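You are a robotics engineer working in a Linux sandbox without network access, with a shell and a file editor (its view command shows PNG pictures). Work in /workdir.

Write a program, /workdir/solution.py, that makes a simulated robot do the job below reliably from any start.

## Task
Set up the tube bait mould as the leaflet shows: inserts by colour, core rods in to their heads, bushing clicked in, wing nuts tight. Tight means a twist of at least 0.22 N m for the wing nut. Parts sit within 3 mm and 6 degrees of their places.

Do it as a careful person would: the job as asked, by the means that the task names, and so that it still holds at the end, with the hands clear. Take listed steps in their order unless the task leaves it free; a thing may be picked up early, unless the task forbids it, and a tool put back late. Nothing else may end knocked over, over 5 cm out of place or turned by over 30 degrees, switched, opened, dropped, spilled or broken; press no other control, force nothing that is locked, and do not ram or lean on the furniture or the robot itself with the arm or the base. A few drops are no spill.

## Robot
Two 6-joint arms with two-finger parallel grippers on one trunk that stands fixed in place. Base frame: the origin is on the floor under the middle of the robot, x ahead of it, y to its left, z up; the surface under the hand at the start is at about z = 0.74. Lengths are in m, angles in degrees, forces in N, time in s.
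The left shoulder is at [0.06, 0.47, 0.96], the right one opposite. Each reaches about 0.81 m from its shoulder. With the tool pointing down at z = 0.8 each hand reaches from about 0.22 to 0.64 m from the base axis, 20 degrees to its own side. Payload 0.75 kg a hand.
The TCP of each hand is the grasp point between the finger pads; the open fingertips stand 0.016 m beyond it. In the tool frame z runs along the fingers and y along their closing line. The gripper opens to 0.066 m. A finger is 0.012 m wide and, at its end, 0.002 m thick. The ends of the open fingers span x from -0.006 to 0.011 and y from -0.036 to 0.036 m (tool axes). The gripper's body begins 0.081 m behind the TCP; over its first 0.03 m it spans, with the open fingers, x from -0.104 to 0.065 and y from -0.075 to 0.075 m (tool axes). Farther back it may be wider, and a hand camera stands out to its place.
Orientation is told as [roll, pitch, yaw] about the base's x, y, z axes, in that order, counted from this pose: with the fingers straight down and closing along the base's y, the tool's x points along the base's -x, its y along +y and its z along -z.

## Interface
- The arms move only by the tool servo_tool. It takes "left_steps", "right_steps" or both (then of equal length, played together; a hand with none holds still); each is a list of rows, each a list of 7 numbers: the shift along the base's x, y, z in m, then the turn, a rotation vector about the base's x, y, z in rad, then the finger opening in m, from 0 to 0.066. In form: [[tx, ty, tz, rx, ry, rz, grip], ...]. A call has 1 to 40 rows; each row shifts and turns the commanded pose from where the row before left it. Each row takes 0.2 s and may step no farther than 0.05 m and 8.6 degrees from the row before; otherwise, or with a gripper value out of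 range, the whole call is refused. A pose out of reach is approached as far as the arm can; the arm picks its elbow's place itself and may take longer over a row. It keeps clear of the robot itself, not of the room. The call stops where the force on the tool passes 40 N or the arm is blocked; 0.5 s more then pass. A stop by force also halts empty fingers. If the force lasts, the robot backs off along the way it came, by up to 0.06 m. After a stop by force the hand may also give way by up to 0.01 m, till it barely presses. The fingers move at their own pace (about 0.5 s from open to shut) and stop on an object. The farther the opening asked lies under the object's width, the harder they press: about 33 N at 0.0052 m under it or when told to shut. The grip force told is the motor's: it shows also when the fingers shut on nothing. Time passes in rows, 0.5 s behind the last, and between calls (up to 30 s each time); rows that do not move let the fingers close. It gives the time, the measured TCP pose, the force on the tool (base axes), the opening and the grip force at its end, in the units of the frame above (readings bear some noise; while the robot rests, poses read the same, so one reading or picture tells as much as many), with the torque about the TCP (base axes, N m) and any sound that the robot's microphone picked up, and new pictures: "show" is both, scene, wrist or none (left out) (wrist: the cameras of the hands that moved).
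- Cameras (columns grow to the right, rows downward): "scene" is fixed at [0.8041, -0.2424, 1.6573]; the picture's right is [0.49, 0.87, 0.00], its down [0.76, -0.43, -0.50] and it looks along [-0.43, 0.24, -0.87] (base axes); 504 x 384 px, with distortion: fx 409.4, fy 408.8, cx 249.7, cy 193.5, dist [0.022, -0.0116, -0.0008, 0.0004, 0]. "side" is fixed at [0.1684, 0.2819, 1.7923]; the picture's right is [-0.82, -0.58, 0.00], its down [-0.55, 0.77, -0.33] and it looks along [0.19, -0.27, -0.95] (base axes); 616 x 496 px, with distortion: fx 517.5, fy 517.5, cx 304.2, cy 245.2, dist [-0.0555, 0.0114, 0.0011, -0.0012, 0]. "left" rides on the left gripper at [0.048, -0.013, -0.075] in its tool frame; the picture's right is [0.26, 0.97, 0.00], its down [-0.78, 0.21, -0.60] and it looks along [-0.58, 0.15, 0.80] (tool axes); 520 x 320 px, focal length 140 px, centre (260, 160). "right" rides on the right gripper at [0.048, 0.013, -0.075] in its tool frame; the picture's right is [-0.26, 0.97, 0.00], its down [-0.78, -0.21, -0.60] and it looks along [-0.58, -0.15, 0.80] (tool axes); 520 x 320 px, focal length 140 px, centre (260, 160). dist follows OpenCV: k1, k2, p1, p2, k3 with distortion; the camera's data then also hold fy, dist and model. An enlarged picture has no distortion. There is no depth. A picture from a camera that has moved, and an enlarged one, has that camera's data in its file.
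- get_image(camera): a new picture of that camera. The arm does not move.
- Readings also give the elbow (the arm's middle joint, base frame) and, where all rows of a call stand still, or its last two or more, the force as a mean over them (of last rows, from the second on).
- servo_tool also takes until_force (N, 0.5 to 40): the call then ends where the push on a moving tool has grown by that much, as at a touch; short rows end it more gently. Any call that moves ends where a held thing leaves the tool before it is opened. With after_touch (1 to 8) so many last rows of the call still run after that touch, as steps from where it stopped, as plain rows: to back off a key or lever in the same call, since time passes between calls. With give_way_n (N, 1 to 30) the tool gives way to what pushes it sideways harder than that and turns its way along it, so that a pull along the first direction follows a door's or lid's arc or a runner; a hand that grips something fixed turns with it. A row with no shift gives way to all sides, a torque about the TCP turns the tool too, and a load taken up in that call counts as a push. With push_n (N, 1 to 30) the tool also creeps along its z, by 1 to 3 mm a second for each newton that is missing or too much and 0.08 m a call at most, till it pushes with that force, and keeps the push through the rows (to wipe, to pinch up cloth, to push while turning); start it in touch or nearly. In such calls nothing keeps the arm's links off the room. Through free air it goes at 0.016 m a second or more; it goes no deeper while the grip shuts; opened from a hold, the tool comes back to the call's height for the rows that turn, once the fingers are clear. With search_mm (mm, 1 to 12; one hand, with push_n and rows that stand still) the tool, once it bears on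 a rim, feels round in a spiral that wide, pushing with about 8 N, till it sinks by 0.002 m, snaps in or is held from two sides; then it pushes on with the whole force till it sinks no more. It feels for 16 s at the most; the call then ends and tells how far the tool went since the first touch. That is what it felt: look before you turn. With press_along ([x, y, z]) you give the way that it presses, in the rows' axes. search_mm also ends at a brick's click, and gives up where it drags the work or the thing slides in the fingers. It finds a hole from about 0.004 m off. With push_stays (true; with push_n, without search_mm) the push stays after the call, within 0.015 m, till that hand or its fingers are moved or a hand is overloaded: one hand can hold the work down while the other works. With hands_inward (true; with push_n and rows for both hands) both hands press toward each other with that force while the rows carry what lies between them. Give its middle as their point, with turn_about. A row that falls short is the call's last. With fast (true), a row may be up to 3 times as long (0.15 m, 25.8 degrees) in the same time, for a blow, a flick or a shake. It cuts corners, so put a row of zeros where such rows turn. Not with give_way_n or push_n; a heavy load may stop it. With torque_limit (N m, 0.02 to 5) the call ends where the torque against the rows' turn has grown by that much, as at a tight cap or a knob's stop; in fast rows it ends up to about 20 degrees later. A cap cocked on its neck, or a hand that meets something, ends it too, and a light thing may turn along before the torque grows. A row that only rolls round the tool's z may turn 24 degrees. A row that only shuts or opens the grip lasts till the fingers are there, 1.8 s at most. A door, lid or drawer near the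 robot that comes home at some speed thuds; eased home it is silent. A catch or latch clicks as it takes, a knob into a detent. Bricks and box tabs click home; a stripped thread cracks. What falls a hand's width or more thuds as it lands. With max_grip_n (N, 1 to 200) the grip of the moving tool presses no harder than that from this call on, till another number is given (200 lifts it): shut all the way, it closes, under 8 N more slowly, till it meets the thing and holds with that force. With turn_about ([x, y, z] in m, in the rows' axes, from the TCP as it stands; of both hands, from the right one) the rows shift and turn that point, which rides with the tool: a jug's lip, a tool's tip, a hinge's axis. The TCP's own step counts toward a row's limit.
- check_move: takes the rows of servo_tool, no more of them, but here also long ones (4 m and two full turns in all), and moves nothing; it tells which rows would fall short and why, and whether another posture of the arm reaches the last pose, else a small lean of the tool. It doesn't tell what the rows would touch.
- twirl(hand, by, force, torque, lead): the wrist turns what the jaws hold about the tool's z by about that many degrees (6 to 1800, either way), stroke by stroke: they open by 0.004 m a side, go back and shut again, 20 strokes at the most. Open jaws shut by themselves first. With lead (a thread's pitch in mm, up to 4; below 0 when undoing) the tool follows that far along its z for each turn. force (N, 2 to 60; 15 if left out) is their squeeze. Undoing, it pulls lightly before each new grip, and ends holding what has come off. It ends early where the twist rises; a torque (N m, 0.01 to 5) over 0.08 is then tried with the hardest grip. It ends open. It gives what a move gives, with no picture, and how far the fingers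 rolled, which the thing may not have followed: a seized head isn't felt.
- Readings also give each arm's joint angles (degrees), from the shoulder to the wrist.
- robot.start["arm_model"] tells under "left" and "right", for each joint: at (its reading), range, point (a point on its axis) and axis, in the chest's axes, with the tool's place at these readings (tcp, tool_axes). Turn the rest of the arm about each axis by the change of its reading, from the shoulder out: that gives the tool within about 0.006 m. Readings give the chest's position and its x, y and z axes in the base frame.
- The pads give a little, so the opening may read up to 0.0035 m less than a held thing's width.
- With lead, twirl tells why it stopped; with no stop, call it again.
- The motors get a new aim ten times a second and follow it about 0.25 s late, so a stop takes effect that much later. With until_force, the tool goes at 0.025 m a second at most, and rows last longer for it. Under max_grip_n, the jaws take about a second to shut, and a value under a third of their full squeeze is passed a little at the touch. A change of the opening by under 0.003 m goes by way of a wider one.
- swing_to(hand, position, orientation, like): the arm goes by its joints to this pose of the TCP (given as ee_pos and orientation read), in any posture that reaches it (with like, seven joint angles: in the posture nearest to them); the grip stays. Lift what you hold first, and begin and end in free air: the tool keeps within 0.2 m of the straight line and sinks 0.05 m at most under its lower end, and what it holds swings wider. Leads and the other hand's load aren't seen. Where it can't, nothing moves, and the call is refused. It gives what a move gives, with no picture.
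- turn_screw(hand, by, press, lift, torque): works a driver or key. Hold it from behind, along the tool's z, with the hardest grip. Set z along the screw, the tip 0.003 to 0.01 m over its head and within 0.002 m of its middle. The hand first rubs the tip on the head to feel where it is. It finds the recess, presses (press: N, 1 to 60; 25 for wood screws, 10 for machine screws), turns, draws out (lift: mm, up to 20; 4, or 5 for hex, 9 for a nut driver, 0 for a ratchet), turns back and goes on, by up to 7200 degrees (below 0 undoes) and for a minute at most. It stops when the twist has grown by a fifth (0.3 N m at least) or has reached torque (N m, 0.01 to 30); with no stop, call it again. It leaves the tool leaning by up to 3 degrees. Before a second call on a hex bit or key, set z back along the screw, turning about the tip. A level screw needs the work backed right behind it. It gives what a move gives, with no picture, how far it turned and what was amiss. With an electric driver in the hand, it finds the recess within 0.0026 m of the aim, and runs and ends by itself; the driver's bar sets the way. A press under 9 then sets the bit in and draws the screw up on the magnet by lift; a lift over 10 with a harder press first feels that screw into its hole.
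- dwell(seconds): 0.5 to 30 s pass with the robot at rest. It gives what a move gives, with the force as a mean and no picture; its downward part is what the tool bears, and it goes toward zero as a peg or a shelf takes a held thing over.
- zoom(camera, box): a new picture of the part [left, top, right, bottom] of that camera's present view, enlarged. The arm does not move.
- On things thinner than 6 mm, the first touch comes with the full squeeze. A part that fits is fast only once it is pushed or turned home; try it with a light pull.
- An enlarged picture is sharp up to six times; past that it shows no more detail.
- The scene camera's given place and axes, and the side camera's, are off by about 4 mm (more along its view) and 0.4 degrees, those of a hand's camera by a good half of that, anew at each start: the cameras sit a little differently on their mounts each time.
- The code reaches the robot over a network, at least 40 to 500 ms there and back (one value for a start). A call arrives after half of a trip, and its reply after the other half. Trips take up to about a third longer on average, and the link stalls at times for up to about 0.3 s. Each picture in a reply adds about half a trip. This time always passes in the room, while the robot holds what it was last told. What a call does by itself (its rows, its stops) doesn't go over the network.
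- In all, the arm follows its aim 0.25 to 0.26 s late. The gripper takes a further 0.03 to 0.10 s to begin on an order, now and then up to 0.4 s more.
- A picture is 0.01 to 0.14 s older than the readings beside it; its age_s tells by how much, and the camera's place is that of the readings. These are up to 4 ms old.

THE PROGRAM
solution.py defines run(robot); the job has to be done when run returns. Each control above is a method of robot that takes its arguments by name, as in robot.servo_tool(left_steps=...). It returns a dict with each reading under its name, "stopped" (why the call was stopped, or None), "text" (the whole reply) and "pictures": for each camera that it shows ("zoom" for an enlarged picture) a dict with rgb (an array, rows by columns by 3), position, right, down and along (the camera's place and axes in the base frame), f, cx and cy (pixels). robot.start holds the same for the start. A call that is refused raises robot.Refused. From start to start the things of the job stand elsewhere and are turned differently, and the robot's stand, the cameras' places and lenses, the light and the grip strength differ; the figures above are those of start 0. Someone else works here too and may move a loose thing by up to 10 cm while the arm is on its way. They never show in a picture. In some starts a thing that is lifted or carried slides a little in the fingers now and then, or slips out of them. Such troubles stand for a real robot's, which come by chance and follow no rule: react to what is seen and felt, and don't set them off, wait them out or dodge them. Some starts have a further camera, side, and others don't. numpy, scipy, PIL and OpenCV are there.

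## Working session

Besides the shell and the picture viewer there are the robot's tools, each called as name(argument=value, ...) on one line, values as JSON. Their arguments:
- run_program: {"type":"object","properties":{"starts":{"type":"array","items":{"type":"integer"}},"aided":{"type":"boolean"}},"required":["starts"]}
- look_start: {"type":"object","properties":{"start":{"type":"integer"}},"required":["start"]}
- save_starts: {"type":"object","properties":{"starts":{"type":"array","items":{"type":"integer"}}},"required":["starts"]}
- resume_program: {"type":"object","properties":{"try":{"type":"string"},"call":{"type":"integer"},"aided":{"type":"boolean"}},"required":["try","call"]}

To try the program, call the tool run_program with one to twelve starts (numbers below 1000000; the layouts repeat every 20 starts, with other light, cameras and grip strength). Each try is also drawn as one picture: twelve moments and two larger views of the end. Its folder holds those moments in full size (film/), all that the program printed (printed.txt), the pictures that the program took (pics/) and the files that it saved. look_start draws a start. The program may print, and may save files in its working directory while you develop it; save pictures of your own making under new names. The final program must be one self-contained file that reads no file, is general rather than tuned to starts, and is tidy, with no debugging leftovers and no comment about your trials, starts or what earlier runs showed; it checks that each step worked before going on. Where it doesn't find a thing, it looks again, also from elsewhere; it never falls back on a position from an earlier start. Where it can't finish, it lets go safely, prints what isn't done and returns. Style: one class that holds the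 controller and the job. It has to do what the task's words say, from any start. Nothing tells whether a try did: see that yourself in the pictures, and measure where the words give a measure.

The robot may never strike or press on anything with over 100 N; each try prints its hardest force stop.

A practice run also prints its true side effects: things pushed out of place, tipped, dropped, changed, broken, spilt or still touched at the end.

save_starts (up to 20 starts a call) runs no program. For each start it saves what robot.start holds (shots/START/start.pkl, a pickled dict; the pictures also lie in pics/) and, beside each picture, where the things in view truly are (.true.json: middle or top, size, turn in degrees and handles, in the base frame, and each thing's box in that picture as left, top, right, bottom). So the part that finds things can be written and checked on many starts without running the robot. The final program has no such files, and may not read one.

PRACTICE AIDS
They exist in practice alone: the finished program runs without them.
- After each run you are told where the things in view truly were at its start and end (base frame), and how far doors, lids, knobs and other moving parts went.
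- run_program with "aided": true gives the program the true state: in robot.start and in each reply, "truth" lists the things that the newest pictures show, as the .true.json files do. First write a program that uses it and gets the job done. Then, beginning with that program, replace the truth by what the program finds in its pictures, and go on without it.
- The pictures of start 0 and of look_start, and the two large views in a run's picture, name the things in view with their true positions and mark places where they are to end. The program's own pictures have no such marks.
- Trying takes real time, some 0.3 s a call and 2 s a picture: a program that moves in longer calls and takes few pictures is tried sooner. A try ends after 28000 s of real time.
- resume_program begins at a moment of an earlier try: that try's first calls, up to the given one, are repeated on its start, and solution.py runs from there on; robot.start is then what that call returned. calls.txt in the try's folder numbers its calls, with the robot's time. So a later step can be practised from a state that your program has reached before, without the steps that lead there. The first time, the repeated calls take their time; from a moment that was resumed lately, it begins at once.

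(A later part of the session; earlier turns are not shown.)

```bash
cd /workdir; cat src/80_job.py; cat dev/exp.py; cat dev/core.py
```

```text
    # ------------------------------------------------------------ the job

    def misfit(self, step):
        """The twist from a part's seat to where it is, in the mould's frame."""
        local = inverse(self.mould.pose) @ step.thing.pose
        seats = step.seat @ step.kind.fits
        miss = difference(local, seats[(seats[:, :3, :3] * local[:3, :3]).sum((1, 2)).argmax()])
        if len(step.kind.fits) > 2:
            miss[3:] -= step.seat[:3, 2] * (miss[3:] @ step.seat[:3, 2])
        return miss

    def shortfall(self, step):
        """How far a part stands proud of its seat, how far aside, and how much it is turned."""
        miss, inward = self.misfit(step), step.kind.inward
        return -miss[:3] @ inward, norm(np.cross(miss[:3], inward)), norm(miss[3:])

    def advance(self, step):
        """Does the one next thing that the step needs."""
        thing, kind = step.thing, step.kind
        if any(arm.load for arm in self.arms):
            move = self.plan(step)
            if move.place is None:
                self.seat(move.arm, step, move.turned)
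            else:
                self.lay_down(move.arm, move.place)
        elif not thing.sure:
            if not self.examine(thing):
                self.things = [other for other in self.things if other is not thing]
                self.find(step, middle_of(thing))
        else:
            proud, aside, tilt = self.shortfall(step)
            entered = aside < 2.5 * MM and tilt < 8 * DEG and proud < kind.entry + 3 * MM
            unsnapped = kind.name == "bushing" and "snap" not in self.sounds
            if entered and kind.name == "wing nut":
                self.tighten(step)
                self.tick_off(step)
            elif entered and kind.presses and step.presses < 3 and (proud > 1.2 * MM or unsnapped):
                self.press_home(step)
            elif entered and proud < 2.2 * MM and tilt < 4.5 * DEG:
                self.tick_off(step)
            else:
                thing.sure, step.presses, self.sounds = False, 0, ""
                self.pick(thing, self.plan(step))

    def tick_off(self, step):
        """From now on the part counts as a piece of the mould, and the lid as its landmark."""
        step.done, step.thing.local = True, inverse(self.mould.pose) @ step.thing.pose
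        if step.kind.large:
            step.thing.local, self.landmark = step.seat, step.kind
            self.place_mould(self.mould.pose)

    def review(self, steps):
        """Looks over parts that were seated earlier; any that is not plainly in its seat is taken up again."""
        points = np.array([middle_of(step.thing) for step in steps])
        arm = self.nearest_arm(points.mean(0))
        poses, sights, costs = self.viewpoints(arm, points.mean(0), (0.16, 0.2))
        costs += 10 * np.linalg.norm(sights - (0.2, 0, -1), axis=1) - 20 * self.outlook(arm, poses, points, arm.width).mean(1)
        self.approach(arm, poses[cheapest(costs, "no place to look from")], points.mean(0))
        for step in steps:
            thing = step.thing
            found = fit([self.look_at(arm, thing, 0.01)], step.kind.shape, thing.pose, doubt(1.5, 0.7, 1.5, 1.5), coarse=8)
            if found.score < 0.5 or norm(found.twist[:3]) > MM:
                thing.sure, thing.local, step.done = False, None, False

    def recover(self):
        """Frees the hands after a mishap, and seeks the mould anew if it keeps being missed."""
        for arm in [arm for arm in self.arms if not arm.parked]:
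            if arm.load and arm.width < arm.load.width - 5 * MM:
                self.lose(arm)
            if not arm.load and arm.grip == 0:
                self.set_grip(arm, arm.width + 6 * MM)
            if self.headroom(arm)[0] < 0:
                (self.lift if arm.load else self.withdraw)(arm)
        if self.mould_misses >= 3 and not any(arm.weight for arm in self.arms):
            self.mould_misses = 0
            self.get_bearings()

    def get_bearings(self):
        self.find_mould()
        for arm in self.arms:
            if not arm.load and not self.calibrate(arm):
                raise RuntimeError(f"the {arm.name} arm does not get its bearings on the mould")

    def insist(self, action, is_done=None, patience=12):
        """Repeats an action until its aim is reached (or it runs through), recovering from what goes wrong."""
        self.mishaps, troubled = 0, False
        for _ in range(3 * patience):
            try:
                if troubled:
                    self.recover()
                    troubled = False
                action()
                if is_done is None or is_done():
                    return
            except (RuntimeError, self.robot.Refused) as trouble:
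                print(f"Trying again: {trouble}.")
                self.mishaps, troubled = self.mishaps + 1, not troubled
                if self.mishaps >= patience:
                    break
        raise LookupError("too much went wrong")

    def complete(self, steps):
        for step in steps:
            if not step.done:
                self.insist(lambda: self.advance(step), lambda: step.done)

    def stand_down(self):
        """Lays down what is still in a hand, on a free spot or else right below, and takes both hands clear."""
        for step in self.steps:
            for arm in self.arms:
                if step.thing and arm.load is step.thing and self.mishaps < 2:
                    step.thing.tries = 2
                    self.advance(step)
                elif step.thing and arm.load is step.thing:
                    gap = self.gaps(self.tool(arm)[None], arm.width, [self.relief(0, arm.load)], self.hand_and_load(arm))
                    self.glide(arm, shifted(self.tool(arm), -gap.clip(0).item() * Z), 4 * MM, free=False)
                    self.release(arm, FINGER_PLAY)
                    self.withdraw(arm)
        for arm in self.arms:
            self.park(arm)

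    def set_up(self):
        self.insist(self.get_bearings, patience=4)
        self.insist(self.take_stock, patience=4)
        for last, visible in (("core rod", ("guide pin", "insert", "core rod")), ("washer", ("core rod",)), ("wing nut", ())):
            steps = self.steps[:max(k for k, step in enumerate(self.steps) if step.kind.name == last) + 1]
            self.complete(steps)
            if visible:
                self.insist(lambda: self.review([step for step in steps if step.kind.name in visible]))
                self.complete(steps)

    def run(self):
        for task in (self.set_up, lambda: self.insist(self.stand_down, patience=5)):
            try:
                task()
            except LookupError as trouble:
                print(f"Giving up: {trouble}.")
        missing = [step.kind.name for step in self.steps if not step.done]
        print(f"Not done: {', '.join(missing)}." if missing else "The mould is set up.")


def run(robot):
    MouldSetter(robot).run()
"""Runs the program with logging, overlays and checkpoints."""
from harness import *
import core
def instrument(J,R):
    p=R.p; truth={}; os.makedirs('o',exist_ok=True)
    def pic(tag,shots,model,pose):
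        try: Image.fromarray(np.hstack([overlay(s,[(model,pose)],crop=200,dot=12) for s in shots])).save(f'o/{R.n:04d}_{tag}.jpg',quality=88)
        except Exception as e: p('pic failed',e)
    def wrap(name,after=None,before=None):
        f=getattr(J,name)
        def g(*a,**k):
            b=before(*a,**k) if before else None
            r=f(*a,**k)
            if after: after(r,b,*a,**k)
            return r
        setattr(J,name,g)
    shots=[]; last={}
    def looked(r,b,*a,**k): shots.append(r); del shots[:-4]; last['look']=r
    wrap('look',looked); mine=[]
    def looked_at(r,b,*a,**k): mine.append(r); del mine[:-2]
    wrap('look_at',looked_at)
    for nm in('match','agree','fit'):
        def mk(nm,f):
            def g(*a,**k):
                r=f(*a,**k); last[nm]=r; last.setdefault(nm+'s',[]).append(r); del last[nm+'s'][:-40]; return r
            return g
        setattr(core,nm,mk(nm,getattr(core,nm)))
    def short(k): return k.name.split()[-1]
    def desc(T): return f'cam {np.arcsin(-T[2,0])/DEG:.0f} yaw {heading(-T[:3,0])/DEG:.0f} tilt {np.arcsin(T[2,1])/DEG:.0f}'
    def ex0(t): last['agrees']=[]; return t.pose.copy(),t.score
    def ex(r,b,t):
        A=last['agrees']; best=min(A,key=lambda f:abs(f.score-t.score))
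        p('examine',short(t.kind),r,f'{b[1]:.2f}>{A[0].score:.2f}>{t.score:.2f} n{len(A)}',mm(middle_of(t)),'moved',mm(middle_of(t)-carry(b[0],t.kind.shape.middle)),'z',t.pose[:3,2].round(2),'tint',np.round(t.tint,2))
        pic('ex_'+short(t.kind),mine,t.kind.shape,t.pose if r else best.pose)
    wrap('examine',ex,ex0)
    def sm(r,b,arm,c):
        f=last['match']
        if r is None or r.surprise>2.5*MM or f.score<.6: p('   mould',arm.name,None if r is None else mm(r.surprise),f'{f.score:.2f}',f.count,mm(J.mould.pose[:3,3]),round(heading(J.mould.pose[:3,0])/DEG,2))
        if r is None: Image.fromarray(overlay(last['look'],[(J.landmark.shape,J.mould.pose)],k=1,dot=8)).save(f'o/{R.n:04d}_mould.jpg')
    wrap('see_mould',sm)
    wrap('calibrate',lambda r,b,arm:p('calibrated',arm.name,r,(J.errors[arm.slot][:6]/DEG).round(1),mm(J.mould.pose[:3,3])))
    def sl0(arm): last['fits']=[]; return arm.load.held.copy()
    def sl(r,b,arm):
        p('   load',[round(f.score,2) for f in last['fits']],tw(difference(arm.load.held,b)),'w',mm(arm.width)); pic('load_'+short(arm.load.kind),mine[-1:],arm.load.kind.shape,arm.load.pose)
    wrap('see_load',sl,sl0)
    def pk0(t,m): p('PICK',short(t.kind),m.arm.name,mm(middle_of(t)),desc(t.pose@m.hold))
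    wrap('pick',None,pk0)
    def st(r,b,arm,pose,tol,tries=3):
        if last.get('match') is not last.get('shown') and not arm.load and last['match'].count<400: last['shown']=f=last['match']; p('   match',f'{f.score:.2f}',tw(f.twist))
        if r>tol*1.5: p('   settle left',mm(difference(pose,J.tool(arm))[:3]),'calls',R.n-b)
    wrap('settle',st,lambda *a:R.n)
    wrap('lay_down',None,lambda arm,place:p('LAY',arm.name,mm(place[:3,3]),desc(place@inverse(arm.load.held))))
    wrap('seat',None,lambda arm,s,t:p('SEAT',arm.name,desc(J.mould.pose@s.seat@t@inverse(arm.load.held))))
    sink=J.sink
    def sink2(arm,goal):
        f=J.follow; o=[mm(J.tool(arm)[:3,3]-goal[:3,3]).tolist()]
        def f2(a,poses,free=True): f(a,poses,free); o.append((len(poses),*mm(J.tool(arm)[:3,3]-goal[:3,3]).tolist()))
        J.follow=f2
        try: sink(arm,goal)
        finally: J.follow=f; p('   sink',*o)
    J.sink=sink2
    wrap('press_home',lambda r,b,s:p('   pressed',J.sounds),lambda s:p('PRESS',short(s.kind)))
    wrap('misfit',lambda r,b,s:p('   misfit',tw(r)))
    def sw(r,b,arm,s): p('   wings',round(heading(s.thing.pose[:3,0])/DEG%180),mm(carry(inverse(J.mould.pose),s.thing.pose[:3,3])),round(max(f.score for f in last['fits'][-12:]),2)); pic('wings',shots[-1:],s.kind.shape,s.thing.pose)
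    wrap('see_wings',sw)
    wrap('roll',lambda r,b,arm,start,angles,**k:p('   roll',round(angles[-1]/DEG),round(r[0]/DEG),'q6',round(arm.q[5]/DEG),'tq',round(J.twist(arm),2),(r[1] or'')[:40]) if angles[-1]>0 else None)
    wrap('recover',None,lambda:p('RECOVER'))
    wrap('overlook',lambda r,b,c,f,s:p('overlook',r[0].name,r[1].sum(),'of',len(c),'cpu',round(time.process_time())))
    wrap('review',lambda r,b,S:p('REVIEW',[int(s.done) for s in S],[round(f.score,2) for f in last['fits'][-len(S):]],[float(mm(norm(f.twist[:3]))) for f in last['fits'][-len(S):]]))
    def save():
        for k in J.kinds.values(): k.shape.templates.clear()
        for a in J.arms: a.view.maps={}
        pickle.dump({k:v for k,v in vars(J).items() if k!='robot' and not callable(v)},open(f'ck_{R.n}.pkl','wb')); p('CHECKPOINT',R.last['clock'],'cpu',round(time.process_time()),time.strftime('%H:%M:%S'))
    wrap('take_stock',lambda r,b:(p('mat',mm(J.mat).tolist()),save()))
    wrap('advance',lambda r,b,s:(p('DONE',J.steps.index(s) if 0 else [x is s for x in J.steps].index(True),short(s.kind)),save()) if s.done else None)
    core.print=lambda *a:(p('PRINT',*a),print(*a))
def restore(J,f):
    d=pickle.load(open(f,'rb')); K=J.kinds
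    for k in('kinds','fingers','hand','rough_hand'): d.pop(k)
    fresh=J.steps; vars(J).update(d); J.landmark=K[J.landmark.name]
    for t in J.things+J.steps: t.kind=K[t.kind.name]
    for s,n in zip(J.steps,fresh):
        for k,v in vars(n).items(): vars(s).setdefault(k,v)
def run(robot):
    cfg=json.load(open('/workdir/dev/cfg.json')); n0=0; ck=None
    if robot.start['clock']>0: ck=cfg[str(start_number())]; n0=int(ck.rsplit('_',1)[1][:-4])
    R=Proxy(robot,n0)
    if ck:
        R.start=pickle.load(open(os.path.dirname(ck)+'/start.pkl','rb'))
    pickle.dump(R.start,open('start.pkl','wb'))
    J=MouldSetter(R)
    if ck: restore(J,ck); J.take(robot.start)
    instrument(J,R)
    if ck:
        for nm in('get_bearings','take_stock'):
            def mk(nm,f): setattr(J,nm,lambda:setattr(J,nm,f))
            mk(nm,getattr(J,nm))
    skip=cfg.get('skip',{}).get(str(start_number()),[]); complete,review=J.complete,J.review
    def complete2(steps):
        for s in steps:
            if s.kind.name in skip: continue
            try: complete([s])
            except LookupError as e:
                R.p('GAVE UP STEP',repr(e),traceback.format_exc() if type(e) is not LookupError else '')
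                if not cfg.get('go_on'): raise
                J.insist(J.stand_down,patience=4); s.done=True
    def review2(steps):
        steps=[s for s in steps if s.done and s.thing.local is not None]
        if steps: review(steps)
    J.complete,J.review=complete2,review2
    try: J.run()
    except BaseException: R.p(traceback.format_exc()); raise
    R.p('END',R.last['clock'],'cpu',round(time.process_time()),time.strftime('%H:%M:%S'))
"""Loads the pieces of the program for development."""
import glob,pickle,sys,os,time,traceback
SRC=os.environ.get('SRC','/workdir/src')
_src=''.join(open(f).read() for f in sorted(glob.glob(SRC+'/*.py')))
open('/workdir/dev/_built.py','w').write(_src) if os.getcwd().startswith('/workdir/dev') else None
import linecache
linecache.cache['built']=(len(_src),None,_src.splitlines(True),'built')
exec(compile(_src,'built','exec'))
from PIL import Image
np.set_printoptions(precision=4,suppress=True,linewidth=200)
def overlay(shot,items,crop=None,k=2,size=None,dot=14):
    im=cv2.resize(shot.rgb,None,fx=k,fy=k,interpolation=cv2.INTER_CUBIC)
    allp=[]
    for model,pose in items:
        e=visible_edges(shot,model,pose)
        if len(e)==0: continue
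        uv=pixels(shot,carry(pose,e[:,:3])); allp.append(uv)
        for p in uv: cv2.circle(im,(int(p[0]*k*16-8),int(p[1]*k*16-8)),dot,(255,0,255),-1,cv2.LINE_AA,4)
    if crop and allp:
        uv=np.vstack(allp)*k; c=(uv.min(0)+uv.max(0))/2; r=np.ptp(uv,axis=0).max()*.6+8
        im=cv2.resize(cv2.getRectSubPix(im,(int(2*r),int(2*r)),tuple(map(float,c))),(crop,crop),interpolation=cv2.INTER_AREA)
    return im
def grid(ims,cols,f='/workdir/v/a.png'):
    h=max(i.shape[0] for i in ims);w=max(i.shape[1] for i in ims)
    W=np.zeros((h*((len(ims)+cols-1)//cols),w*cols,3),np.uint8)
    for k,i in enumerate(ims): W[k//cols*h:k//cols*h+i.shape[0],k%cols*w:k%cols*w+i.shape[1]]=i
    Image.fromarray(W).save(f)
def mm(v): return np.round(np.asarray(v)*1000,1)
def tw(t): return f'{mm(t[:3])}mm {np.round(t[3:]/DEG,2)}deg'
```

```bash
cd /workdir; cat dev/harness.py; cat dev/t19.py; cat dev/off.py; ls runs | tail -20; du -sh runs; df -h /workdir | tail -1
```

```text
"""Development wrapper: logs every call, keeps checkpoints, replays logs offline."""
from core import *
import json
class Proxy:
    def __init__(s,robot,n0=0):
        s.robot=robot; s.start=robot.start; s.Refused=getattr(robot,'Refused',RuntimeError); s.n=n0
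        s.f=open('calls.pkl','wb'); pickle.dump(('start',{},robot.start),s.f); s.out=open('log.txt','w'); s.last=robot.start
    def p(s,*a): print(f'[{s.n}]',*a,file=s.out,flush=True)
    def __getattr__(s,name):
        def f(**kw):
            r=getattr(s.robot,name)(**kw); s.n+=1
            pickle.dump((name,kw,{**r,'pictures':{c:{k:v for k,v in q.items() if k!='rgb'} for c,q in r.get('pictures',{}).items()}},s.n),s.f); s.f.flush()
            if 'left_ee_pos' in r: s.last=r
            t=[l for l in r['text'].split('\n') if l and not l.startswith(('clock','left_','right_','chest','left joints','right joints'))]
            if name!='zoom' and (r['stopped'] or t): s.p('   ',name,'stopped:',r['stopped'],'|',' / '.join(t)[:400])
            return r
        return f
def true_things(start):
    out={}
    for f in glob.glob(f'/workdir/shots/{start%20}/pics/*.true.json'):
        for t in json.load(open(f))['things']: out[(t['name'],tuple(t['centre']))]=t
    return list(out.values())
def start_number(): return int(os.getcwd().rsplit('start',1)[1].split('_')[0])
def true_mould(start):
    rods=sorted(t['centre'] for t in true_things(start) if t['name']=='core rod')
    w=sorted(t['centre'] for t in true_things(start) if 'washer' in t['name'])
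    return frame([w[0][0]+.075,min(a[1] for a in w)-.225,.777])
def load_calls(d):
    f=open(d+'/calls.pkl','rb'); L=[]
    while True:
        try: L.append(pickle.load(f))
        except EOFError: return L
def load_shot(d,n,L=None):
    L=L or load_calls(d); c=L[n]; cam,p=list(c[2]['pictures'].items())[0]
    if 'rgb' not in p: p=dict(p,rgb=np.array(Image.open(sorted(glob.glob(d+'/pics/*zoom.png'))[sum(x[0]=='zoom' for x in L[:n])]).convert('RGB')))
    return make_shot(p),c[1].get('camera',cam)
def rectify(shot,origin,u,v,ur,vr,res=0.0001,grid_mm=5,gain=1):
    us=np.arange(*ur,res*1000); vs=np.arange(*vr,res*1000)
    P=origin+(us[None,:,None]*u+vs[:,None,None]*v)*MM
    im=np.clip(sample(shot.rgb,pixels(shot,P)).astype(float)*gain,0,255).astype(np.uint8).copy()
    for a in np.arange(np.ceil(ur[0]/grid_mm)*grid_mm,ur[1],grid_mm):
        k=int(round((a-ur[0])/res/1000)); im[::5,min(k,im.shape[1]-1)]=(255,255,0); cv2.putText(im,'%d'%a,(k,10),0,.35,(255,255,0))
    for a in np.arange(np.ceil(vr[0]/grid_mm)*grid_mm,vr[1],grid_mm):
        k=int(round((a-vr[0])/res/1000)); im[min(k,im.shape[0]-1),::5]=(255,255,0); cv2.putText(im,'%d'%a,(0,k),0,.35,(255,255,0))
    return im
from harness import *
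def world(st):
    J=MouldSetter(Record(start=pickle.load(open(f'/workdir/shots/{st}/start.pkl','rb')))); K=J.kinds
    M=true_mould(st); m=M[:3,3]; J.mould=Record(kind=J.landmark,pose=M,local=frame()); J.things=[J.mould]
    J.mat=np.array([[-.195,-.4],[.145,-.4],[.145,.4],[-.195,.4]])+m[:2]
    J.bare=((GROUND>J.mat[0])&(GROUND<J.mat[2])).all(2).astype(np.uint8)
    def clear(c,h): J.bare[(np.abs(GROUND-c[:2])<h).all(2)]=0
    clear(m,(.062,.11)); clear(m+[-.095,.14,0],(.04,.02)); clear(m+[.04,-.266,0],(.045,.1)); clear(m+[.05,.29,0],(.06,.11))
    L={}
    for t in true_things(st):
        n=t['name']; c=np.array(t['centre']); k=K[[x for x in K if x.split()[-1] in n and x!='mould'][0]]; A=about(2,(t['yaw']+90)*DEG)
        if k.name=='core rod': A=about(1,np.pi/2)
        elif t['tilt']>3: A=A@about(TILT.get(st,0),t['tilt']*DEG*SG.get(st,1))
        x=Record(kind=k,pose=frame(c-A@k.shape.middle,A),local=None,sure=True,name=n); J.things.append(x); L.setdefault(k.name,[]).append(x)
        if not k.large and k.name!='core rod': clear(c,.016)
    for o in([-.075,.335,-.019],[.085,.14,-.019]):
        x=Record(kind=K['wing nut'],pose=frame(m+o),local=None,sure=True); J.things.append(x); L.setdefault('wing nut',[]).append(x); clear(m+o,.02)
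    for n,v in L.items():
        S=[s for s in J.steps if s.kind.name==n]
        if n=='insert': v=[[x for x in v if c in x.name][0] for c in('red','gold','green','blue','purple')]
        else: v.sort(key=lambda x:x.pose[1,3]); S.sort(key=lambda s:s.seat[1,3])
        for s,x in zip(S,v): s.thing=x
    return J
TILT={4:1}; SG={}
def desc(T): return f'{np.arcsin(-T[2,0])/DEG:.0f}'+(f'/t{np.arcsin(T[2,1])/DEG:.0f}' if abs(T[2,1])>.05 else '')
if __name__=='__main__':
  for st in map(int,sys.argv[1:]):
    J=world(st); out=[]; n=0
    for s in J.steps:
        t=s.thing; o=s.kind.name.split()[-1]+':'
        try:
          for i in range(5):
            m=J.plan(s); t.pose=levelled(t.kind,t.pose); T=t.pose@m.hold; o+=m.arm.name[0].upper()+desc(T)
            t.held=inverse(m.hold); t.width=m.width; t.tries=0; m.arm.load=t; n+=1
            m=J.plan(s); m.arm.load=None
            if m.place is None:
                t.pose=J.mould.pose@s.seat@m.turned; t.local=s.seat; o+='>'+desc(t.pose@inverse(t.held)); break
            t.pose=m.place; o+='_'+desc(t.pose@inverse(t.held))+','
        except RuntimeError as e:
            o+='!!!'+str(e)
            for a in J.arms: a.load=None
        out.append(o)
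    print(st,n,' '.join(out),flush=True)
"""Offline access to a run: state at the nearest checkpoint and shots at any call."""
from harness import *
import exp
class Run:
    def __init__(s,d):
        s.d=d if d.startswith('/') else '/workdir/runs/'+d; s.L=load_calls(s.d); s.cks=sorted(int(f.rsplit('_',1)[1][:-4]) for f in glob.glob(s.d+'/ck_*.pkl'))
        s.pics=sorted(glob.glob(s.d+'/pics/*zoom.png'),key=lambda f:int(os.path.basename(f).split('_')[0])); s.z=[n for n,c in enumerate(s.L) if c[0]=='zoom']
        s.J=MouldSetter(Record(start=s.L[0][2]))
    def state(s,n):
        k=[c for c in s.cks if c<=n] or s.cks[:1]; exp.restore(s.J,f'{s.d}/ck_{k[-1]}.pkl'); return s.J
    def shot(s,n,subject=None):
        J=s.J; c=s.L[n]; assert c[0]=='zoom',c[0]; m=n
        while 'left_ee_pos' not in s.L[m][2]: m-=1
        J.take(s.L[m][2]); arm=J.arms[HANDS.index(c[1]['camera'])]; arm.fix=frame()
        sh=make_shot(dict(c[2]['pictures']['zoom'],rgb=np.array(Image.open(s.pics[s.z.index(n)]).convert('RGB'))))
        arm.q=solve(arm,sh.pose@inverse(arm.camera)); s.arm=arm
        return J.aim_shot(arm,sh,subject)
028_start6
029_start1
029_start17
029_start4
029_start6
030_start15
030_start2
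030_start3
030_start4
030_start7
030_start8
031_start101
031_start104
031_start106
031_start108
031_start110
031_start113
031_start116
031_start117
032_start116
4.2G	runs
/dev/vda        252G  6.0G   76G   8% /
```

```bash
cd /workdir/dev; time python t19.py 0 4 6 8 13 15 16 2>&1 | cut -c1-420
```

```text
0 23 pin:R10>10 pin:L5>5 insert:R-0_-0,L-0>-0 insert:R-0_-0,L-0>-0 insert:R-0_-0,L-10>-10 insert:R-30>-30 insert:R-20>-20 rod:R-0_-3,L7>10 rod:R-0_-3,L7>10 rod:R-10>-10/t-15 rod:R-20>-20 rod:R10>10 lid:L10>10 bushing:L20>20 washer:L-30>-30 washer:L-0>-0 nut:L30>30 nut:L-0>-0
4 23 pin:L20>20 pin:L-20_-20,L-40>50 insert:R-0_-0,L-0>-0 insert:R-0_-0,L-0>-0 insert:L30>30 insert:R-30>-30 insert:R-20>-20 rod:R10_7,L7>10 rod:R10_7,L7>10 rod:R-10>-10/t-15 rod:R-20>-20 rod:R10>10 lid:L10>10 bushing:L-20>-20 washer:L-30>-30 washer:L-0>-0 nut:L30>30 nut:L-0>-0
6 24 pin:R50>50 pin:L20>20 insert:R-0_-0,L-20>-20 insert:R50_-40,L-20>-20 insert:R-30>-30 insert:R-20>-20 insert:R-20>-20 rod:R-0_-3,L17>20 rod:R-0_-3,L17>20 rod:R20>20 rod:R20>20 rod:R20>20 lid:L30>30 bushing:R50>50 washer:L-0_-0,R-10>-10 washer:L20>20 nut:L-20_-20,R10>10 nut:L10>10
8 18 pin:L25>25 pin:L5>5 insert:R-30>-30 insert:R-20>-20 insert:R-10>-10 insert:R-10>-10 insert:R-0>-0 rod:R20>20 rod:R20>20 rod:R10>10 rod:R10>10 rod:R10>10 lid:L15>15 bushing:R-30>-30 washer:L30>30 washer:L-0>-0 nut:L30>30 nut:L-0>-0
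13 18 pin:R15>15 pin:L5>5 insert:R-30>-30 insert:R-20>-20 insert:R-10>-10 insert:R-10>-10 insert:R-0>-0 rod:R20>20 rod:R20>20 rod:R10>10 rod:R10>10 rod:R10>10 lid:L15>15 bushing:R-30>-30 washer:L30>30 washer:L-0>-0 nut:L30>30 nut:L-0>-0
15 19 pin:R25>25 pin:L5>5 insert:R-30>-30 insert:R17_-20,L-0>-0 insert:R-10>-10 insert:R-10>-10 insert:R-0>-0 rod:R20>20 rod:R20>20 rod:R10>10 rod:R10>10 rod:R10>10 lid:L15>15 bushing:R-30>-30 washer:L30>30 washer:L-0>-0 nut:L30>30 nut:L-0>-0
16 18 pin:L25>25 pin:L-15>-15 insert:R-30>-30 insert:R-20>-20 insert:R-10>-10 insert:R-0>-0 insert:R-0>-0 rod:R20>20 rod:R20>20 rod:R10>10 rod:R10>10 rod:R10>10 lid:L15>15 bushing:R-30>-30 washer:L30>30 washer:L-0>-0 nut:L30>30 nut:L-0>-0
real	5m21.634s
user	5m31.200s
sys	0m3.818s
```

run_program(starts=[124,121,126,136,129,131,135,123])

```text
start 124: the program ran to its end; ended at 2524 s after 1335 calls; force stops 0; side effects: none; picture: runs/033_start124/film.png
truly, at the start (base frame, m): guide pin middle [0.6, 0.143, 0.766], turned 63.0 degrees; guide pin middle [0.64, 0.296, 0.746], turned 91.0 degrees; red skirt insert middle [0.415, -0.23, 0.759], turned -90.0 degrees; core rod middle [0.526, -0.14, 0.765], turned -90.0 degrees; gold skirt insert middle [0.396, -0.282, 0.759], turned 87.0 degrees; core rod middle [0.526, -0.178, 0.765], turned -90.0 degrees; green skirt insert middle [0.349, -0.131, 0.759], turned 19.0 degrees; core rod middle [0.526, -0.216, 0.765], turned -90.0 degrees; blue skirt insert middle [0.321, -0.253, 0.759], turned 30.0 degrees; core rod middle [0.526, -0.254, 0.765], turned -90.0 degrees; purple skirt insert middle [0.301, -0.163, 0.759], turned 153.0 degrees; core rod middle [0.526, -0.292, 0.765], turned -90.0 degrees; tube mould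 lid middle [0.535, 0.34, 0.784], turned -90.0 degrees; clamp washer middle [0.41, 0.275, 0.761], turned -90.0 degrees; clamp washer middle [0.41, 0.325, 0.761], turned -90.0 degrees; sprue bushing middle [0.378, -0.036, 0.762], turned -87.0 degrees
truly, at the end (base frame, m): guide pin middle [0.453, -0.035, 0.778], turned 35.0 degrees; guide pin middle [0.521, 0.136, 0.778], turned -142.0 degrees; red skirt insert middle [0.46, 0.106, 0.775], turned -89.0 degrees; core rod middle [0.462, 0.105, 0.777], turned -90.0 degrees; gold skirt insert middle [0.46, 0.078, 0.775], turned 90.0 degrees; core rod middle [0.462, 0.078, 0.777], turned -89.0 degrees; green skirt insert middle [0.461, 0.05, 0.775], turned 91.0 degrees; core rod middle [0.463, 0.05, 0.777], turned -89.0 degrees; blue skirt insert middle [0.461, 0.022, 0.775], turned 91.0 degrees; core rod middle [0.462, 0.022, 0.777], turned -90.0 degrees; purple skirt insert middle [0.461, -0.006, 0.775], turned -89.0 degrees; core rod middle [0.463, -0.006, 0.777], turned -90.0 degrees; tube mould lid middle [0.488, 0.05, 0.798], turned -89.0 degrees; clamp washer middle [0.488, -0.034, 0.792], turned -44.0 degrees; clamp washer middle [0.486, 0.135, 0.792], turned -74.0 degrees; sprue bushing middle [0.522, 0.051, 0.79], turned 17.0 degrees
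Trying again: the mould is not seen where it was.
Trying again: the mould is not seen where it was.
Trying again: the fingers do not get round the wing nut.
Trying again: the fingers do not get round the wing nut.
The mould is set up.

start 121: the program ran to its end; ended at 1891 s after 1035 calls; force stops 0; side effects: none; picture: runs/033_start121/film.png
truly, at the start (base frame, m): guide pin middle [0.537, -0.005, 0.766], turned -32.0 degrees; guide pin middle [0.312, 0.342, 0.766], turned -63.0 degrees; red skirt insert middle [0.379, -0.276, 0.759], turned -136.0 degrees; core rod middle [0.476, -0.19, 0.765], turned -90.0 degrees; gold skirt insert middle [0.394, -0.371, 0.759], turned -54.0 degrees; core rod middle [0.476, -0.228, 0.765], turned -90.0 degrees; green skirt insert middle [0.276, -0.179, 0.759], turned -46.0 degrees; core rod middle [0.476, -0.266, 0.765], turned -90.0 degrees; blue skirt insert middle [0.31, -0.307, 0.759], turned 110.0 degrees; core rod middle [0.476, -0.304, 0.765], turned -90.0 degrees; purple skirt insert middle [0.354, -0.225, 0.759], turned 144.0 degrees; core rod middle [0.476, -0.342, 0.765], turned -90.0 degrees; tube mould lid middle [0.485, 0.29, 0.784], turned -90.0 degrees; clamp washer middle [0.36, 0.225, 0.761], turned -90.0 degrees; clamp washer middle [0.36, 0.275, 0.761], turned -90.0 degrees; sprue bushing middle [0.425, -0.132, 0.762], turned -101.0 degrees
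truly, at the end (base frame, m): guide pin middle [0.4, -0.084, 0.778], turned 31.0 degrees; guide pin middle [0.47, 0.086, 0.778], turned 147.0 degrees; red skirt insert middle [0.408, 0.057, 0.775], turned 90.0 degrees; core rod middle [0.41, 0.057, 0.777], turned -90.0 degrees; gold skirt insert middle [0.408, 0.029, 0.775], turned 89.0 degrees; core rod middle [0.41, 0.029, 0.777], turned -91.0 degrees; green skirt insert middle [0.408, 0.001, 0.775], turned 90.0 degrees; core rod middle [0.41, 0.001, 0.777], turned -90.0 degrees; blue skirt insert middle [0.408, -0.027, 0.775], turned -90.0 degrees; core rod middle [0.41, -0.026, 0.777], turned -90.0 degrees; purple skirt insert middle [0.408, -0.055, 0.775], turned 90.0 degrees; core rod middle [0.41, -0.055, 0.777], turned -90.0 degrees; tube mould lid middle [0.435, 0.002, 0.798], turned -90.0 degrees; clamp washer middle [0.435, -0.084, 0.792], turned 165.0 degrees; clamp washer middle [0.435, 0.086, 0.792], turned -89.0 degrees; sprue bushing middle [0.469, 0.002, 0.79], turned 132.0 degrees
The mould is set up.

start 126: the program ran to its end; ended at 2193 s after 1262 calls; force stops 0; side effects: none; picture: runs/033_start126/film.png
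truly, at the start (base frame, m): guide pin middle [0.348, 0.151, 0.766], turned 38.0 degrees; guide pin middle [0.654, -0.034, 0.766], turned 124.0 degrees; red skirt insert middle [0.465, -0.28, 0.759], turned -90.0 degrees; core rod middle [0.576, -0.19, 0.765], turned -90.0 degrees; gold skirt insert middle [0.445, -0.423, 0.75], turned 77.0 degrees; core rod middle [0.576, -0.228, 0.765], turned -90.0 degrees; green skirt insert middle [0.347, -0.208, 0.759], turned -34.0 degrees; core rod middle [0.576, -0.266, 0.765], turned -90.0 degrees; blue skirt insert middle [0.396, -0.343, 0.759], turned 148.0 degrees; core rod middle [0.576, -0.304, 0.765], turned -90.0 degrees; purple skirt insert middle [0.394, -0.254, 0.759], turned 13.0 degrees; core rod middle [0.576, -0.342, 0.765], turned -90.0 degrees; tube mould lid middle [0.585, 0.29, 0.784], turned -90.0 degrees; clamp washer middle [0.46, 0.225, 0.761], turned -90.0 degrees; clamp washer middle [0.46, 0.275, 0.761], turned -90.0 degrees; sprue bushing middle [0.503, -0.161, 0.762], turned -71.0 degrees
truly, at the end (base frame, m): guide pin middle [0.565, 0.08, 0.778], turned 168.0 degrees; guide pin middle [0.494, -0.09, 0.778], turned 168.0 degrees; red skirt insert middle [0.503, 0.051, 0.775], turned 89.0 degrees; core rod middle [0.505, 0.051, 0.777], turned -90.0 degrees; gold skirt insert middle [0.503, 0.023, 0.775], turned -90.0 degrees; core rod middle [0.505, 0.023, 0.777], turned -90.0 degrees; green skirt insert middle [0.503, -0.004, 0.775], turned 90.0 degrees; core rod middle [0.504, -0.005, 0.777], turned -90.0 degrees; blue skirt insert middle [0.503, -0.033, 0.775], turned -91.0 degrees; core rod middle [0.504, -0.033, 0.777], turned -90.0 degrees; purple skirt insert middle [0.502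, -0.06, 0.775], turned 90.0 degrees; core rod middle [0.504, -0.061, 0.777], turned -90.0 degrees; tube mould lid middle [0.529, -0.005, 0.798], turned -90.0 degrees; clamp washer middle [0.529, -0.09, 0.792], turned 51.0 degrees; clamp washer middle [0.53, 0.08, 0.792], turned -31.0 degrees; sprue bushing middle [0.563, -0.006, 0.79], turned -53.0 degrees
Trying again: the mould is not seen where it was.
Trying again: the mould is not seen where it was.
The mould is set up.

start 136: the program ran to its end; ended at 1803 s after 1023 calls; force stops 0; side effects: none; picture: runs/033_start136/film.png
truly, at the start (base frame, m): guide pin middle [0.59, 0.235, 0.755], turned -46.0 degrees; guide pin middle [0.416, 0.132, 0.766], turned -128.0 degrees; red skirt insert middle [0.397, -0.257, 0.759], turned -120.0 degrees; core rod middle [0.475, -0.19, 0.765], turned -90.0 degrees; gold skirt insert middle [0.391, -0.391, 0.759], turned 165.0 degrees; core rod middle [0.475, -0.228, 0.765], turned -90.0 degrees; green skirt insert middle [0.332, -0.188, 0.759], turned -56.0 degrees; core rod middle [0.475, -0.266, 0.765], turned -90.0 degrees; blue skirt insert middle [0.311, -0.294, 0.759], turned -4.0 degrees; core rod middle [0.475, -0.304, 0.765], turned -90.0 degrees; purple skirt insert middle [0.34, -0.238, 0.759], turned -168.0 degrees; core rod middle [0.475, -0.342, 0.765], turned -90.0 degrees; tube mould lid middle [0.485, 0.29, 0.784], turned -90.0 degrees; clamp washer middle [0.36, 0.225, 0.761], turned -90.0 degrees; clamp washer middle [0.36, 0.275, 0.761], turned -90.0 degrees; sprue bushing middle [0.274, -0.084, 0.762], turned 3.0 degrees
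truly, at the end (base frame, m): guide pin middle [0.471, 0.083, 0.778], turned -169.0 degrees; guide pin middle [0.401, -0.087, 0.778], turned 124.0 degrees; red skirt insert middle [0.409, 0.054, 0.775], turned 90.0 degrees; core rod middle [0.411, 0.054, 0.777], turned -90.0 degrees; gold skirt insert middle [0.409, 0.026, 0.775], turned -90.0 degrees; core rod middle [0.411, 0.026, 0.777], turned -90.0 degrees; green skirt insert middle [0.409, -0.002, 0.775], turned 90.0 degrees; core rod middle [0.411, -0.002, 0.777], turned -90.0 degrees; blue skirt insert middle [0.409, -0.03, 0.775], turned 90.0 degrees; core rod middle [0.411, -0.03, 0.777], turned -90.0 degrees; purple skirt insert middle [0.41, -0.058, 0.775], turned -89.0 degrees; core rod middle [0.411, -0.058, 0.777], turned -90.0 degrees; tube mould lid middle [0.436, -0.002, 0.798], turned -90.0 degrees; clamp washer middle [0.436, -0.087, 0.792], turned -175.0 degrees; clamp washer middle [0.436, 0.084, 0.792], turned -89.0 degrees; sprue bushing middle [0.47, -0.002, 0.79], turned 167.0 degrees
The mould is set up.

start 129: the program ran to its end; ended at 2394 s after 1357 calls; force stops 0; side effects: none; picture: runs/033_start129/film.png
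truly, at the start (base frame, m): guide pin middle [0.494, 0.26, 0.766], turned -101.0 degrees; guide pin middle [0.378, 0.124, 0.766], turned -79.0 degrees; red skirt insert middle [0.437, -0.228, 0.759], turned -55.0 degrees; core rod middle [0.575, -0.14, 0.765], turned -90.0 degrees; gold skirt insert middle [0.435, -0.305, 0.759], turned -177.0 degrees; core rod middle [0.575, -0.178, 0.765], turned -90.0 degrees; green skirt insert middle [0.384, -0.146, 0.759], turned 23.0 degrees; core rod middle [0.575, -0.216, 0.765], turned -90.0 degrees; blue skirt insert middle [0.375, -0.248, 0.759], turned 158.0 degrees; core rod middle [0.575, -0.254, 0.765], turned -90.0 degrees; purple skirt insert middle [0.447, -0.166, 0.759], turned 140.0 degrees; core rod middle [0.575, -0.292, 0.765], turned -90.0 degrees; tube mould lid middle [0.585, 0.34, 0.784], turned -90.0 degrees; clamp washer middle [0.46, 0.275, 0.761], turned -90.0 degrees; clamp washer middle [0.46, 0.325, 0.761], turned -90.0 degrees; sprue bushing middle [0.415, -0.082, 0.762], turned 83.0 degrees
truly, at the end (base frame, m): guide pin middle [0.57, 0.133, 0.778], turned -158.0 degrees; guide pin middle [0.502, -0.037, 0.778], turned 34.0 degrees; red skirt insert middle [0.508, 0.104, 0.775], turned 90.0 degrees; core rod middle [0.511, 0.104, 0.777], turned -90.0 degrees; gold skirt insert middle [0.509, 0.076, 0.775], turned -90.0 degrees; core rod middle [0.511, 0.076, 0.777], turned -90.0 degrees; green skirt insert middle [0.509, 0.048, 0.775], turned 90.0 degrees; core rod middle [0.511, 0.048, 0.777], turned -90.0 degrees; blue skirt insert middle [0.509, 0.02, 0.775], turned -90.0 degrees; core rod middle [0.511, 0.02, 0.777], turned -90.0 degrees; purple skirt insert middle [0.509, -0.008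, 0.775], turned -89.0 degrees; core rod middle [0.51, -0.008, 0.777], turned -89.0 degrees; tube mould lid middle [0.536, 0.048, 0.798], turned -90.0 degrees; clamp washer middle [0.536, -0.036, 0.792], turned -15.0 degrees; clamp washer middle [0.535, 0.133, 0.792], turned -52.0 degrees; sprue bushing middle [0.57, 0.048, 0.79], turned 157.0 degrees
Trying again: the mould is not seen where it was.
Trying again: the mould is not seen where it was.
Trying again: the mould is not seen where it was.
Trying again: the wing nut does not come tight.
The mould is set up.

start 131: the program ran to its end; ended at 2264 s after 1203 calls; force stops 0; side effects: none; picture: runs/033_start131/film.png
truly, at the start (base frame, m): guide pin middle [0.485, 0.365, 0.766], turned -139.0 degrees; guide pin middle [0.509, -0.134, 0.766], turned -24.0 degrees; red skirt insert middle [0.469, -0.312, 0.759], turned 47.0 degrees; core rod middle [0.575, -0.19, 0.765], turned -90.0 degrees; gold skirt insert middle [0.395, -0.373, 0.759], turned 123.0 degrees; core rod middle [0.575, -0.228, 0.765], turned -90.0 degrees; green skirt insert middle [0.438, -0.193, 0.759], turned -11.0 degrees; core rod middle [0.575, -0.266, 0.765], turned -90.0 degrees; blue skirt insert middle [0.419, -0.33, 0.759], turned -5.0 degrees; core rod middle [0.575, -0.304, 0.765], turned -90.0 degrees; purple skirt insert middle [0.423, -0.24, 0.759], turned 134.0 degrees; core rod middle [0.575, -0.342, 0.765], turned -90.0 degrees; tube mould lid middle [0.585, 0.29, 0.784], turned -90.0 degrees; clamp washer middle [0.46, 0.225, 0.761], turned -90.0 degrees; clamp washer middle [0.46, 0.275, 0.761], turned -90.0 degrees; sprue bushing middle [0.355, -0.115, 0.762], turned 85.0 degrees
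truly, at the end (base frame, m): guide pin middle [0.568, 0.084, 0.778], turned 79.0 degrees; guide pin middle [0.499, -0.086, 0.778], turned -101.0 degrees; red skirt insert middle [0.507, 0.055, 0.775], turned 90.0 degrees; core rod middle [0.509, 0.055, 0.777], turned -90.0 degrees; gold skirt insert middle [0.507, 0.027, 0.775], turned -90.0 degrees; core rod middle [0.509, 0.027, 0.777], turned -90.0 degrees; green skirt insert middle [0.507, 0.0, 0.775], turned 90.0 degrees; core rod middle [0.509, -0.001, 0.777], turned -90.0 degrees; blue skirt insert middle [0.507, -0.028, 0.775], turned 90.0 degrees; core rod middle [0.509, -0.029, 0.777], turned -90.0 degrees; purple skirt insert middle [0.507, -0.056, 0.775], turned -90.0 degrees; core rod middle [0.509, -0.057, 0.777], turned -90.0 degrees; tube mould lid middle [0.533, -0.001, 0.798], turned -90.0 degrees; clamp washer middle [0.534, -0.086, 0.792], turned 89.0 degrees; clamp washer middle [0.533, 0.085, 0.792], turned 15.0 degrees; sprue bushing middle [0.567, -0.001, 0.79], turned 141.0 degrees
Trying again: the mould is not seen where it was.
Trying again: the mould is not seen where it was.
Trying again: the fingers do not get round the wing nut.
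The mould is set up.

start 135: the program ran to its end; ended at 1882 s after 1090 calls; force stops 0; side effects: none; picture: runs/033_start135/film.png
truly, at the start (base frame, m): guide pin middle [0.513, -0.009, 0.766], turned -31.0 degrees; guide pin middle [0.288, 0.197, 0.766], turned 121.0 degrees; red skirt insert middle [0.365, -0.28, 0.759], turned -90.0 degrees; core rod middle [0.475, -0.19, 0.765], turned -90.0 degrees; gold skirt insert middle [0.356, -0.415, 0.752], turned -111.0 degrees; core rod middle [0.475, -0.228, 0.765], turned -90.0 degrees; green skirt insert middle [0.337, -0.204, 0.759], turned 72.0 degrees; core rod middle [0.475, -0.266, 0.765], turned -90.0 degrees; blue skirt insert middle [0.292, -0.322, 0.759], turned -29.0 degrees; core rod middle [0.475, -0.304, 0.765], turned -90.0 degrees; purple skirt insert middle [0.27, -0.239, 0.759], turned 39.0 degrees; core rod middle [0.475, -0.342, 0.765], turned -90.0 degrees; tube mould lid middle [0.485, 0.29, 0.784], turned -90.0 degrees; clamp washer middle [0.36, 0.225, 0.761], turned -90.0 degrees; clamp washer middle [0.36, 0.275, 0.761], turned -90.0 degrees; sprue bushing middle [0.399, -0.134, 0.762], turned 115.0 degrees
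truly, at the end (base frame, m): guide pin middle [0.399, -0.085, 0.778], turned 43.0 degrees; guide pin middle [0.471, 0.084, 0.778], turned -124.0 degrees; red skirt insert middle [0.408, 0.056, 0.775], turned 89.0 degrees; core rod middle [0.41, 0.056, 0.777], turned -91.0 degrees; gold skirt insert middle [0.408, 0.028, 0.775], turned -90.0 degrees; core rod middle [0.41, 0.028, 0.777], turned -90.0 degrees; green skirt insert middle [0.408, 0.0, 0.775], turned -90.0 degrees; core rod middle [0.41, 0.0, 0.777], turned -90.0 degrees; blue skirt insert middle [0.408, -0.028, 0.775], turned 90.0 degrees; core rod middle [0.41, -0.028, 0.777], turned -90.0 degrees; purple skirt insert middle [0.408, -0.056, 0.775], turned -90.0 degrees; core rod middle [0.41, -0.056, 0.777], turned -90.0 degrees; tube mould lid middle [0.435, 0.0, 0.798], turned -91.0 degrees; clamp washer middle [0.435, -0.085, 0.792], turned -40.0 degrees; clamp washer middle [0.436, 0.085, 0.792], turned -96.0 degrees; sprue bushing middle [0.469, -0.001, 0.79], turned -18.0 degrees
Trying again: the bushing left the fingers.
Trying again: the fingers do not get round the wing nut.
The mould is set up.

start 123: the program ran to its end; ended at 1808 s after 1018 calls; force stops 7, the hardest at 40 N; side effects: none; picture: runs/033_start123/film.png
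truly, at the start (base frame, m): guide pin middle [0.368, 0.523, 0.755], turned -129.0 degrees; guide pin middle [0.31, 0.086, 0.766], turned -109.0 degrees; red skirt insert middle [0.355, -0.184, 0.759], turned 154.0 degrees; core rod middle [0.525, -0.09, 0.765], turned -90.0 degrees; gold skirt insert middle [0.341, -0.285, 0.759], turned -153.0 degrees; core rod middle [0.525, -0.128, 0.765], turned -90.0 degrees; green skirt insert middle [0.415, -0.1, 0.759], turned -90.0 degrees; core rod middle [0.525, -0.166, 0.765], turned -90.0 degrees; blue skirt insert middle [0.393, -0.24, 0.759], turned -166.0 degrees; core rod middle [0.525, -0.204, 0.765], turned -90.0 degrees; purple skirt insert middle [0.345, -0.135, 0.759], turned -161.0 degrees; core rod middle [0.525, -0.242, 0.765], turned -90.0 degrees; tube mould lid middle [0.535, 0.39, 0.784], turned -90.0 degrees; clamp washer middle [0.41, 0.325, 0.761], turned -90.0 degrees; clamp washer middle [0.41, 0.375, 0.761], turned -90.0 degrees; sprue bushing middle [0.394, 0.009, 0.762], turned -77.0 degrees
truly, at the end (base frame, m): guide pin middle [0.515, 0.186, 0.778], turned 57.0 degrees; guide pin middle [0.448, 0.015, 0.778], turned -55.0 degrees; red skirt insert middle [0.453, 0.156, 0.775], turned 91.0 degrees; core rod middle [0.455, 0.156, 0.777], turned -89.0 degrees; gold skirt insert middle [0.454, 0.128, 0.775], turned 91.0 degrees; core rod middle [0.456, 0.128, 0.777], turned -88.0 degrees; green skirt insert middle [0.454, 0.1, 0.775], turned -89.0 degrees; core rod middle [0.456, 0.1, 0.777], turned -89.0 degrees; blue skirt insert middle [0.454, 0.072, 0.775], turned -89.0 degrees; core rod middle [0.457, 0.072, 0.777], turned -88.0 degrees; purple skirt insert middle [0.455, 0.044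, 0.775], turned -89.0 degrees; core rod middle [0.457, 0.044, 0.777], turned -89.0 degrees; tube mould lid middle [0.58, 0.137, 0.772], turned -89.0 degrees; clamp washer middle [0.41, 0.325, 0.761], turned -90.0 degrees; clamp washer middle [0.41, 0.375, 0.761], turned -90.0 degrees; sprue bushing middle [0.394, 0.009, 0.762], turned -77.0 degrees
Trying again: the guide pin does not go in.
Trying again: the lid does not go in.
Trying again: the mould is not seen where it was.
Trying again: the mould is not seen where it was.
Trying again: the mould is not seen where it was.
Trying again: the mould is not seen where it was.
Trying again: the mould is not seen where it was.
Trying again: the mould is not seen where it was.
Trying again: the left arm stopped: stopped in row 15 (left hand): the force on the tool passed its limit at 40 N (the readings are from after the stop); the commanded pose is now the measured one.
Trying again: the left arm stopped: stopped in row 7 (left hand): the force on the tool passed its limit at 40 N (the readings are from after the stop); the commanded pose is now the measured one.
Trying again: the left arm stopped: stopped in row 4 (left hand): the force on the tool passed its limit at 40 N (the readings are from after the stop); the commanded pose is now the measured one.
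Trying again: the left arm stopped: stopped in row 3 (left hand): the force on the tool passed its limit at 40 N (the readings are from after the stop); the commanded pose is now the measured one.
Trying again: the left arm stopped: stopped in row 7 (left hand): the force on the tool passed its limit at 40 N (the readings are from after the stop); the commanded pose is now the measured one.
Giving up: too much went wrong.
Trying again: the left arm stopped: stopped in row 6 (left hand): the force on the tool passed its limit at 40 N (the readings are from after the stop); the commanded pose is now the measured one.
Trying again: the left arm stopped: stopped in row 7 (left hand): the force on the tool passed its limit at 40 N (the readings are from after the stop); the commanded pose is now the measured one.
Not done: lid, bushing, washer, washer, wing nut, wing nut.
```

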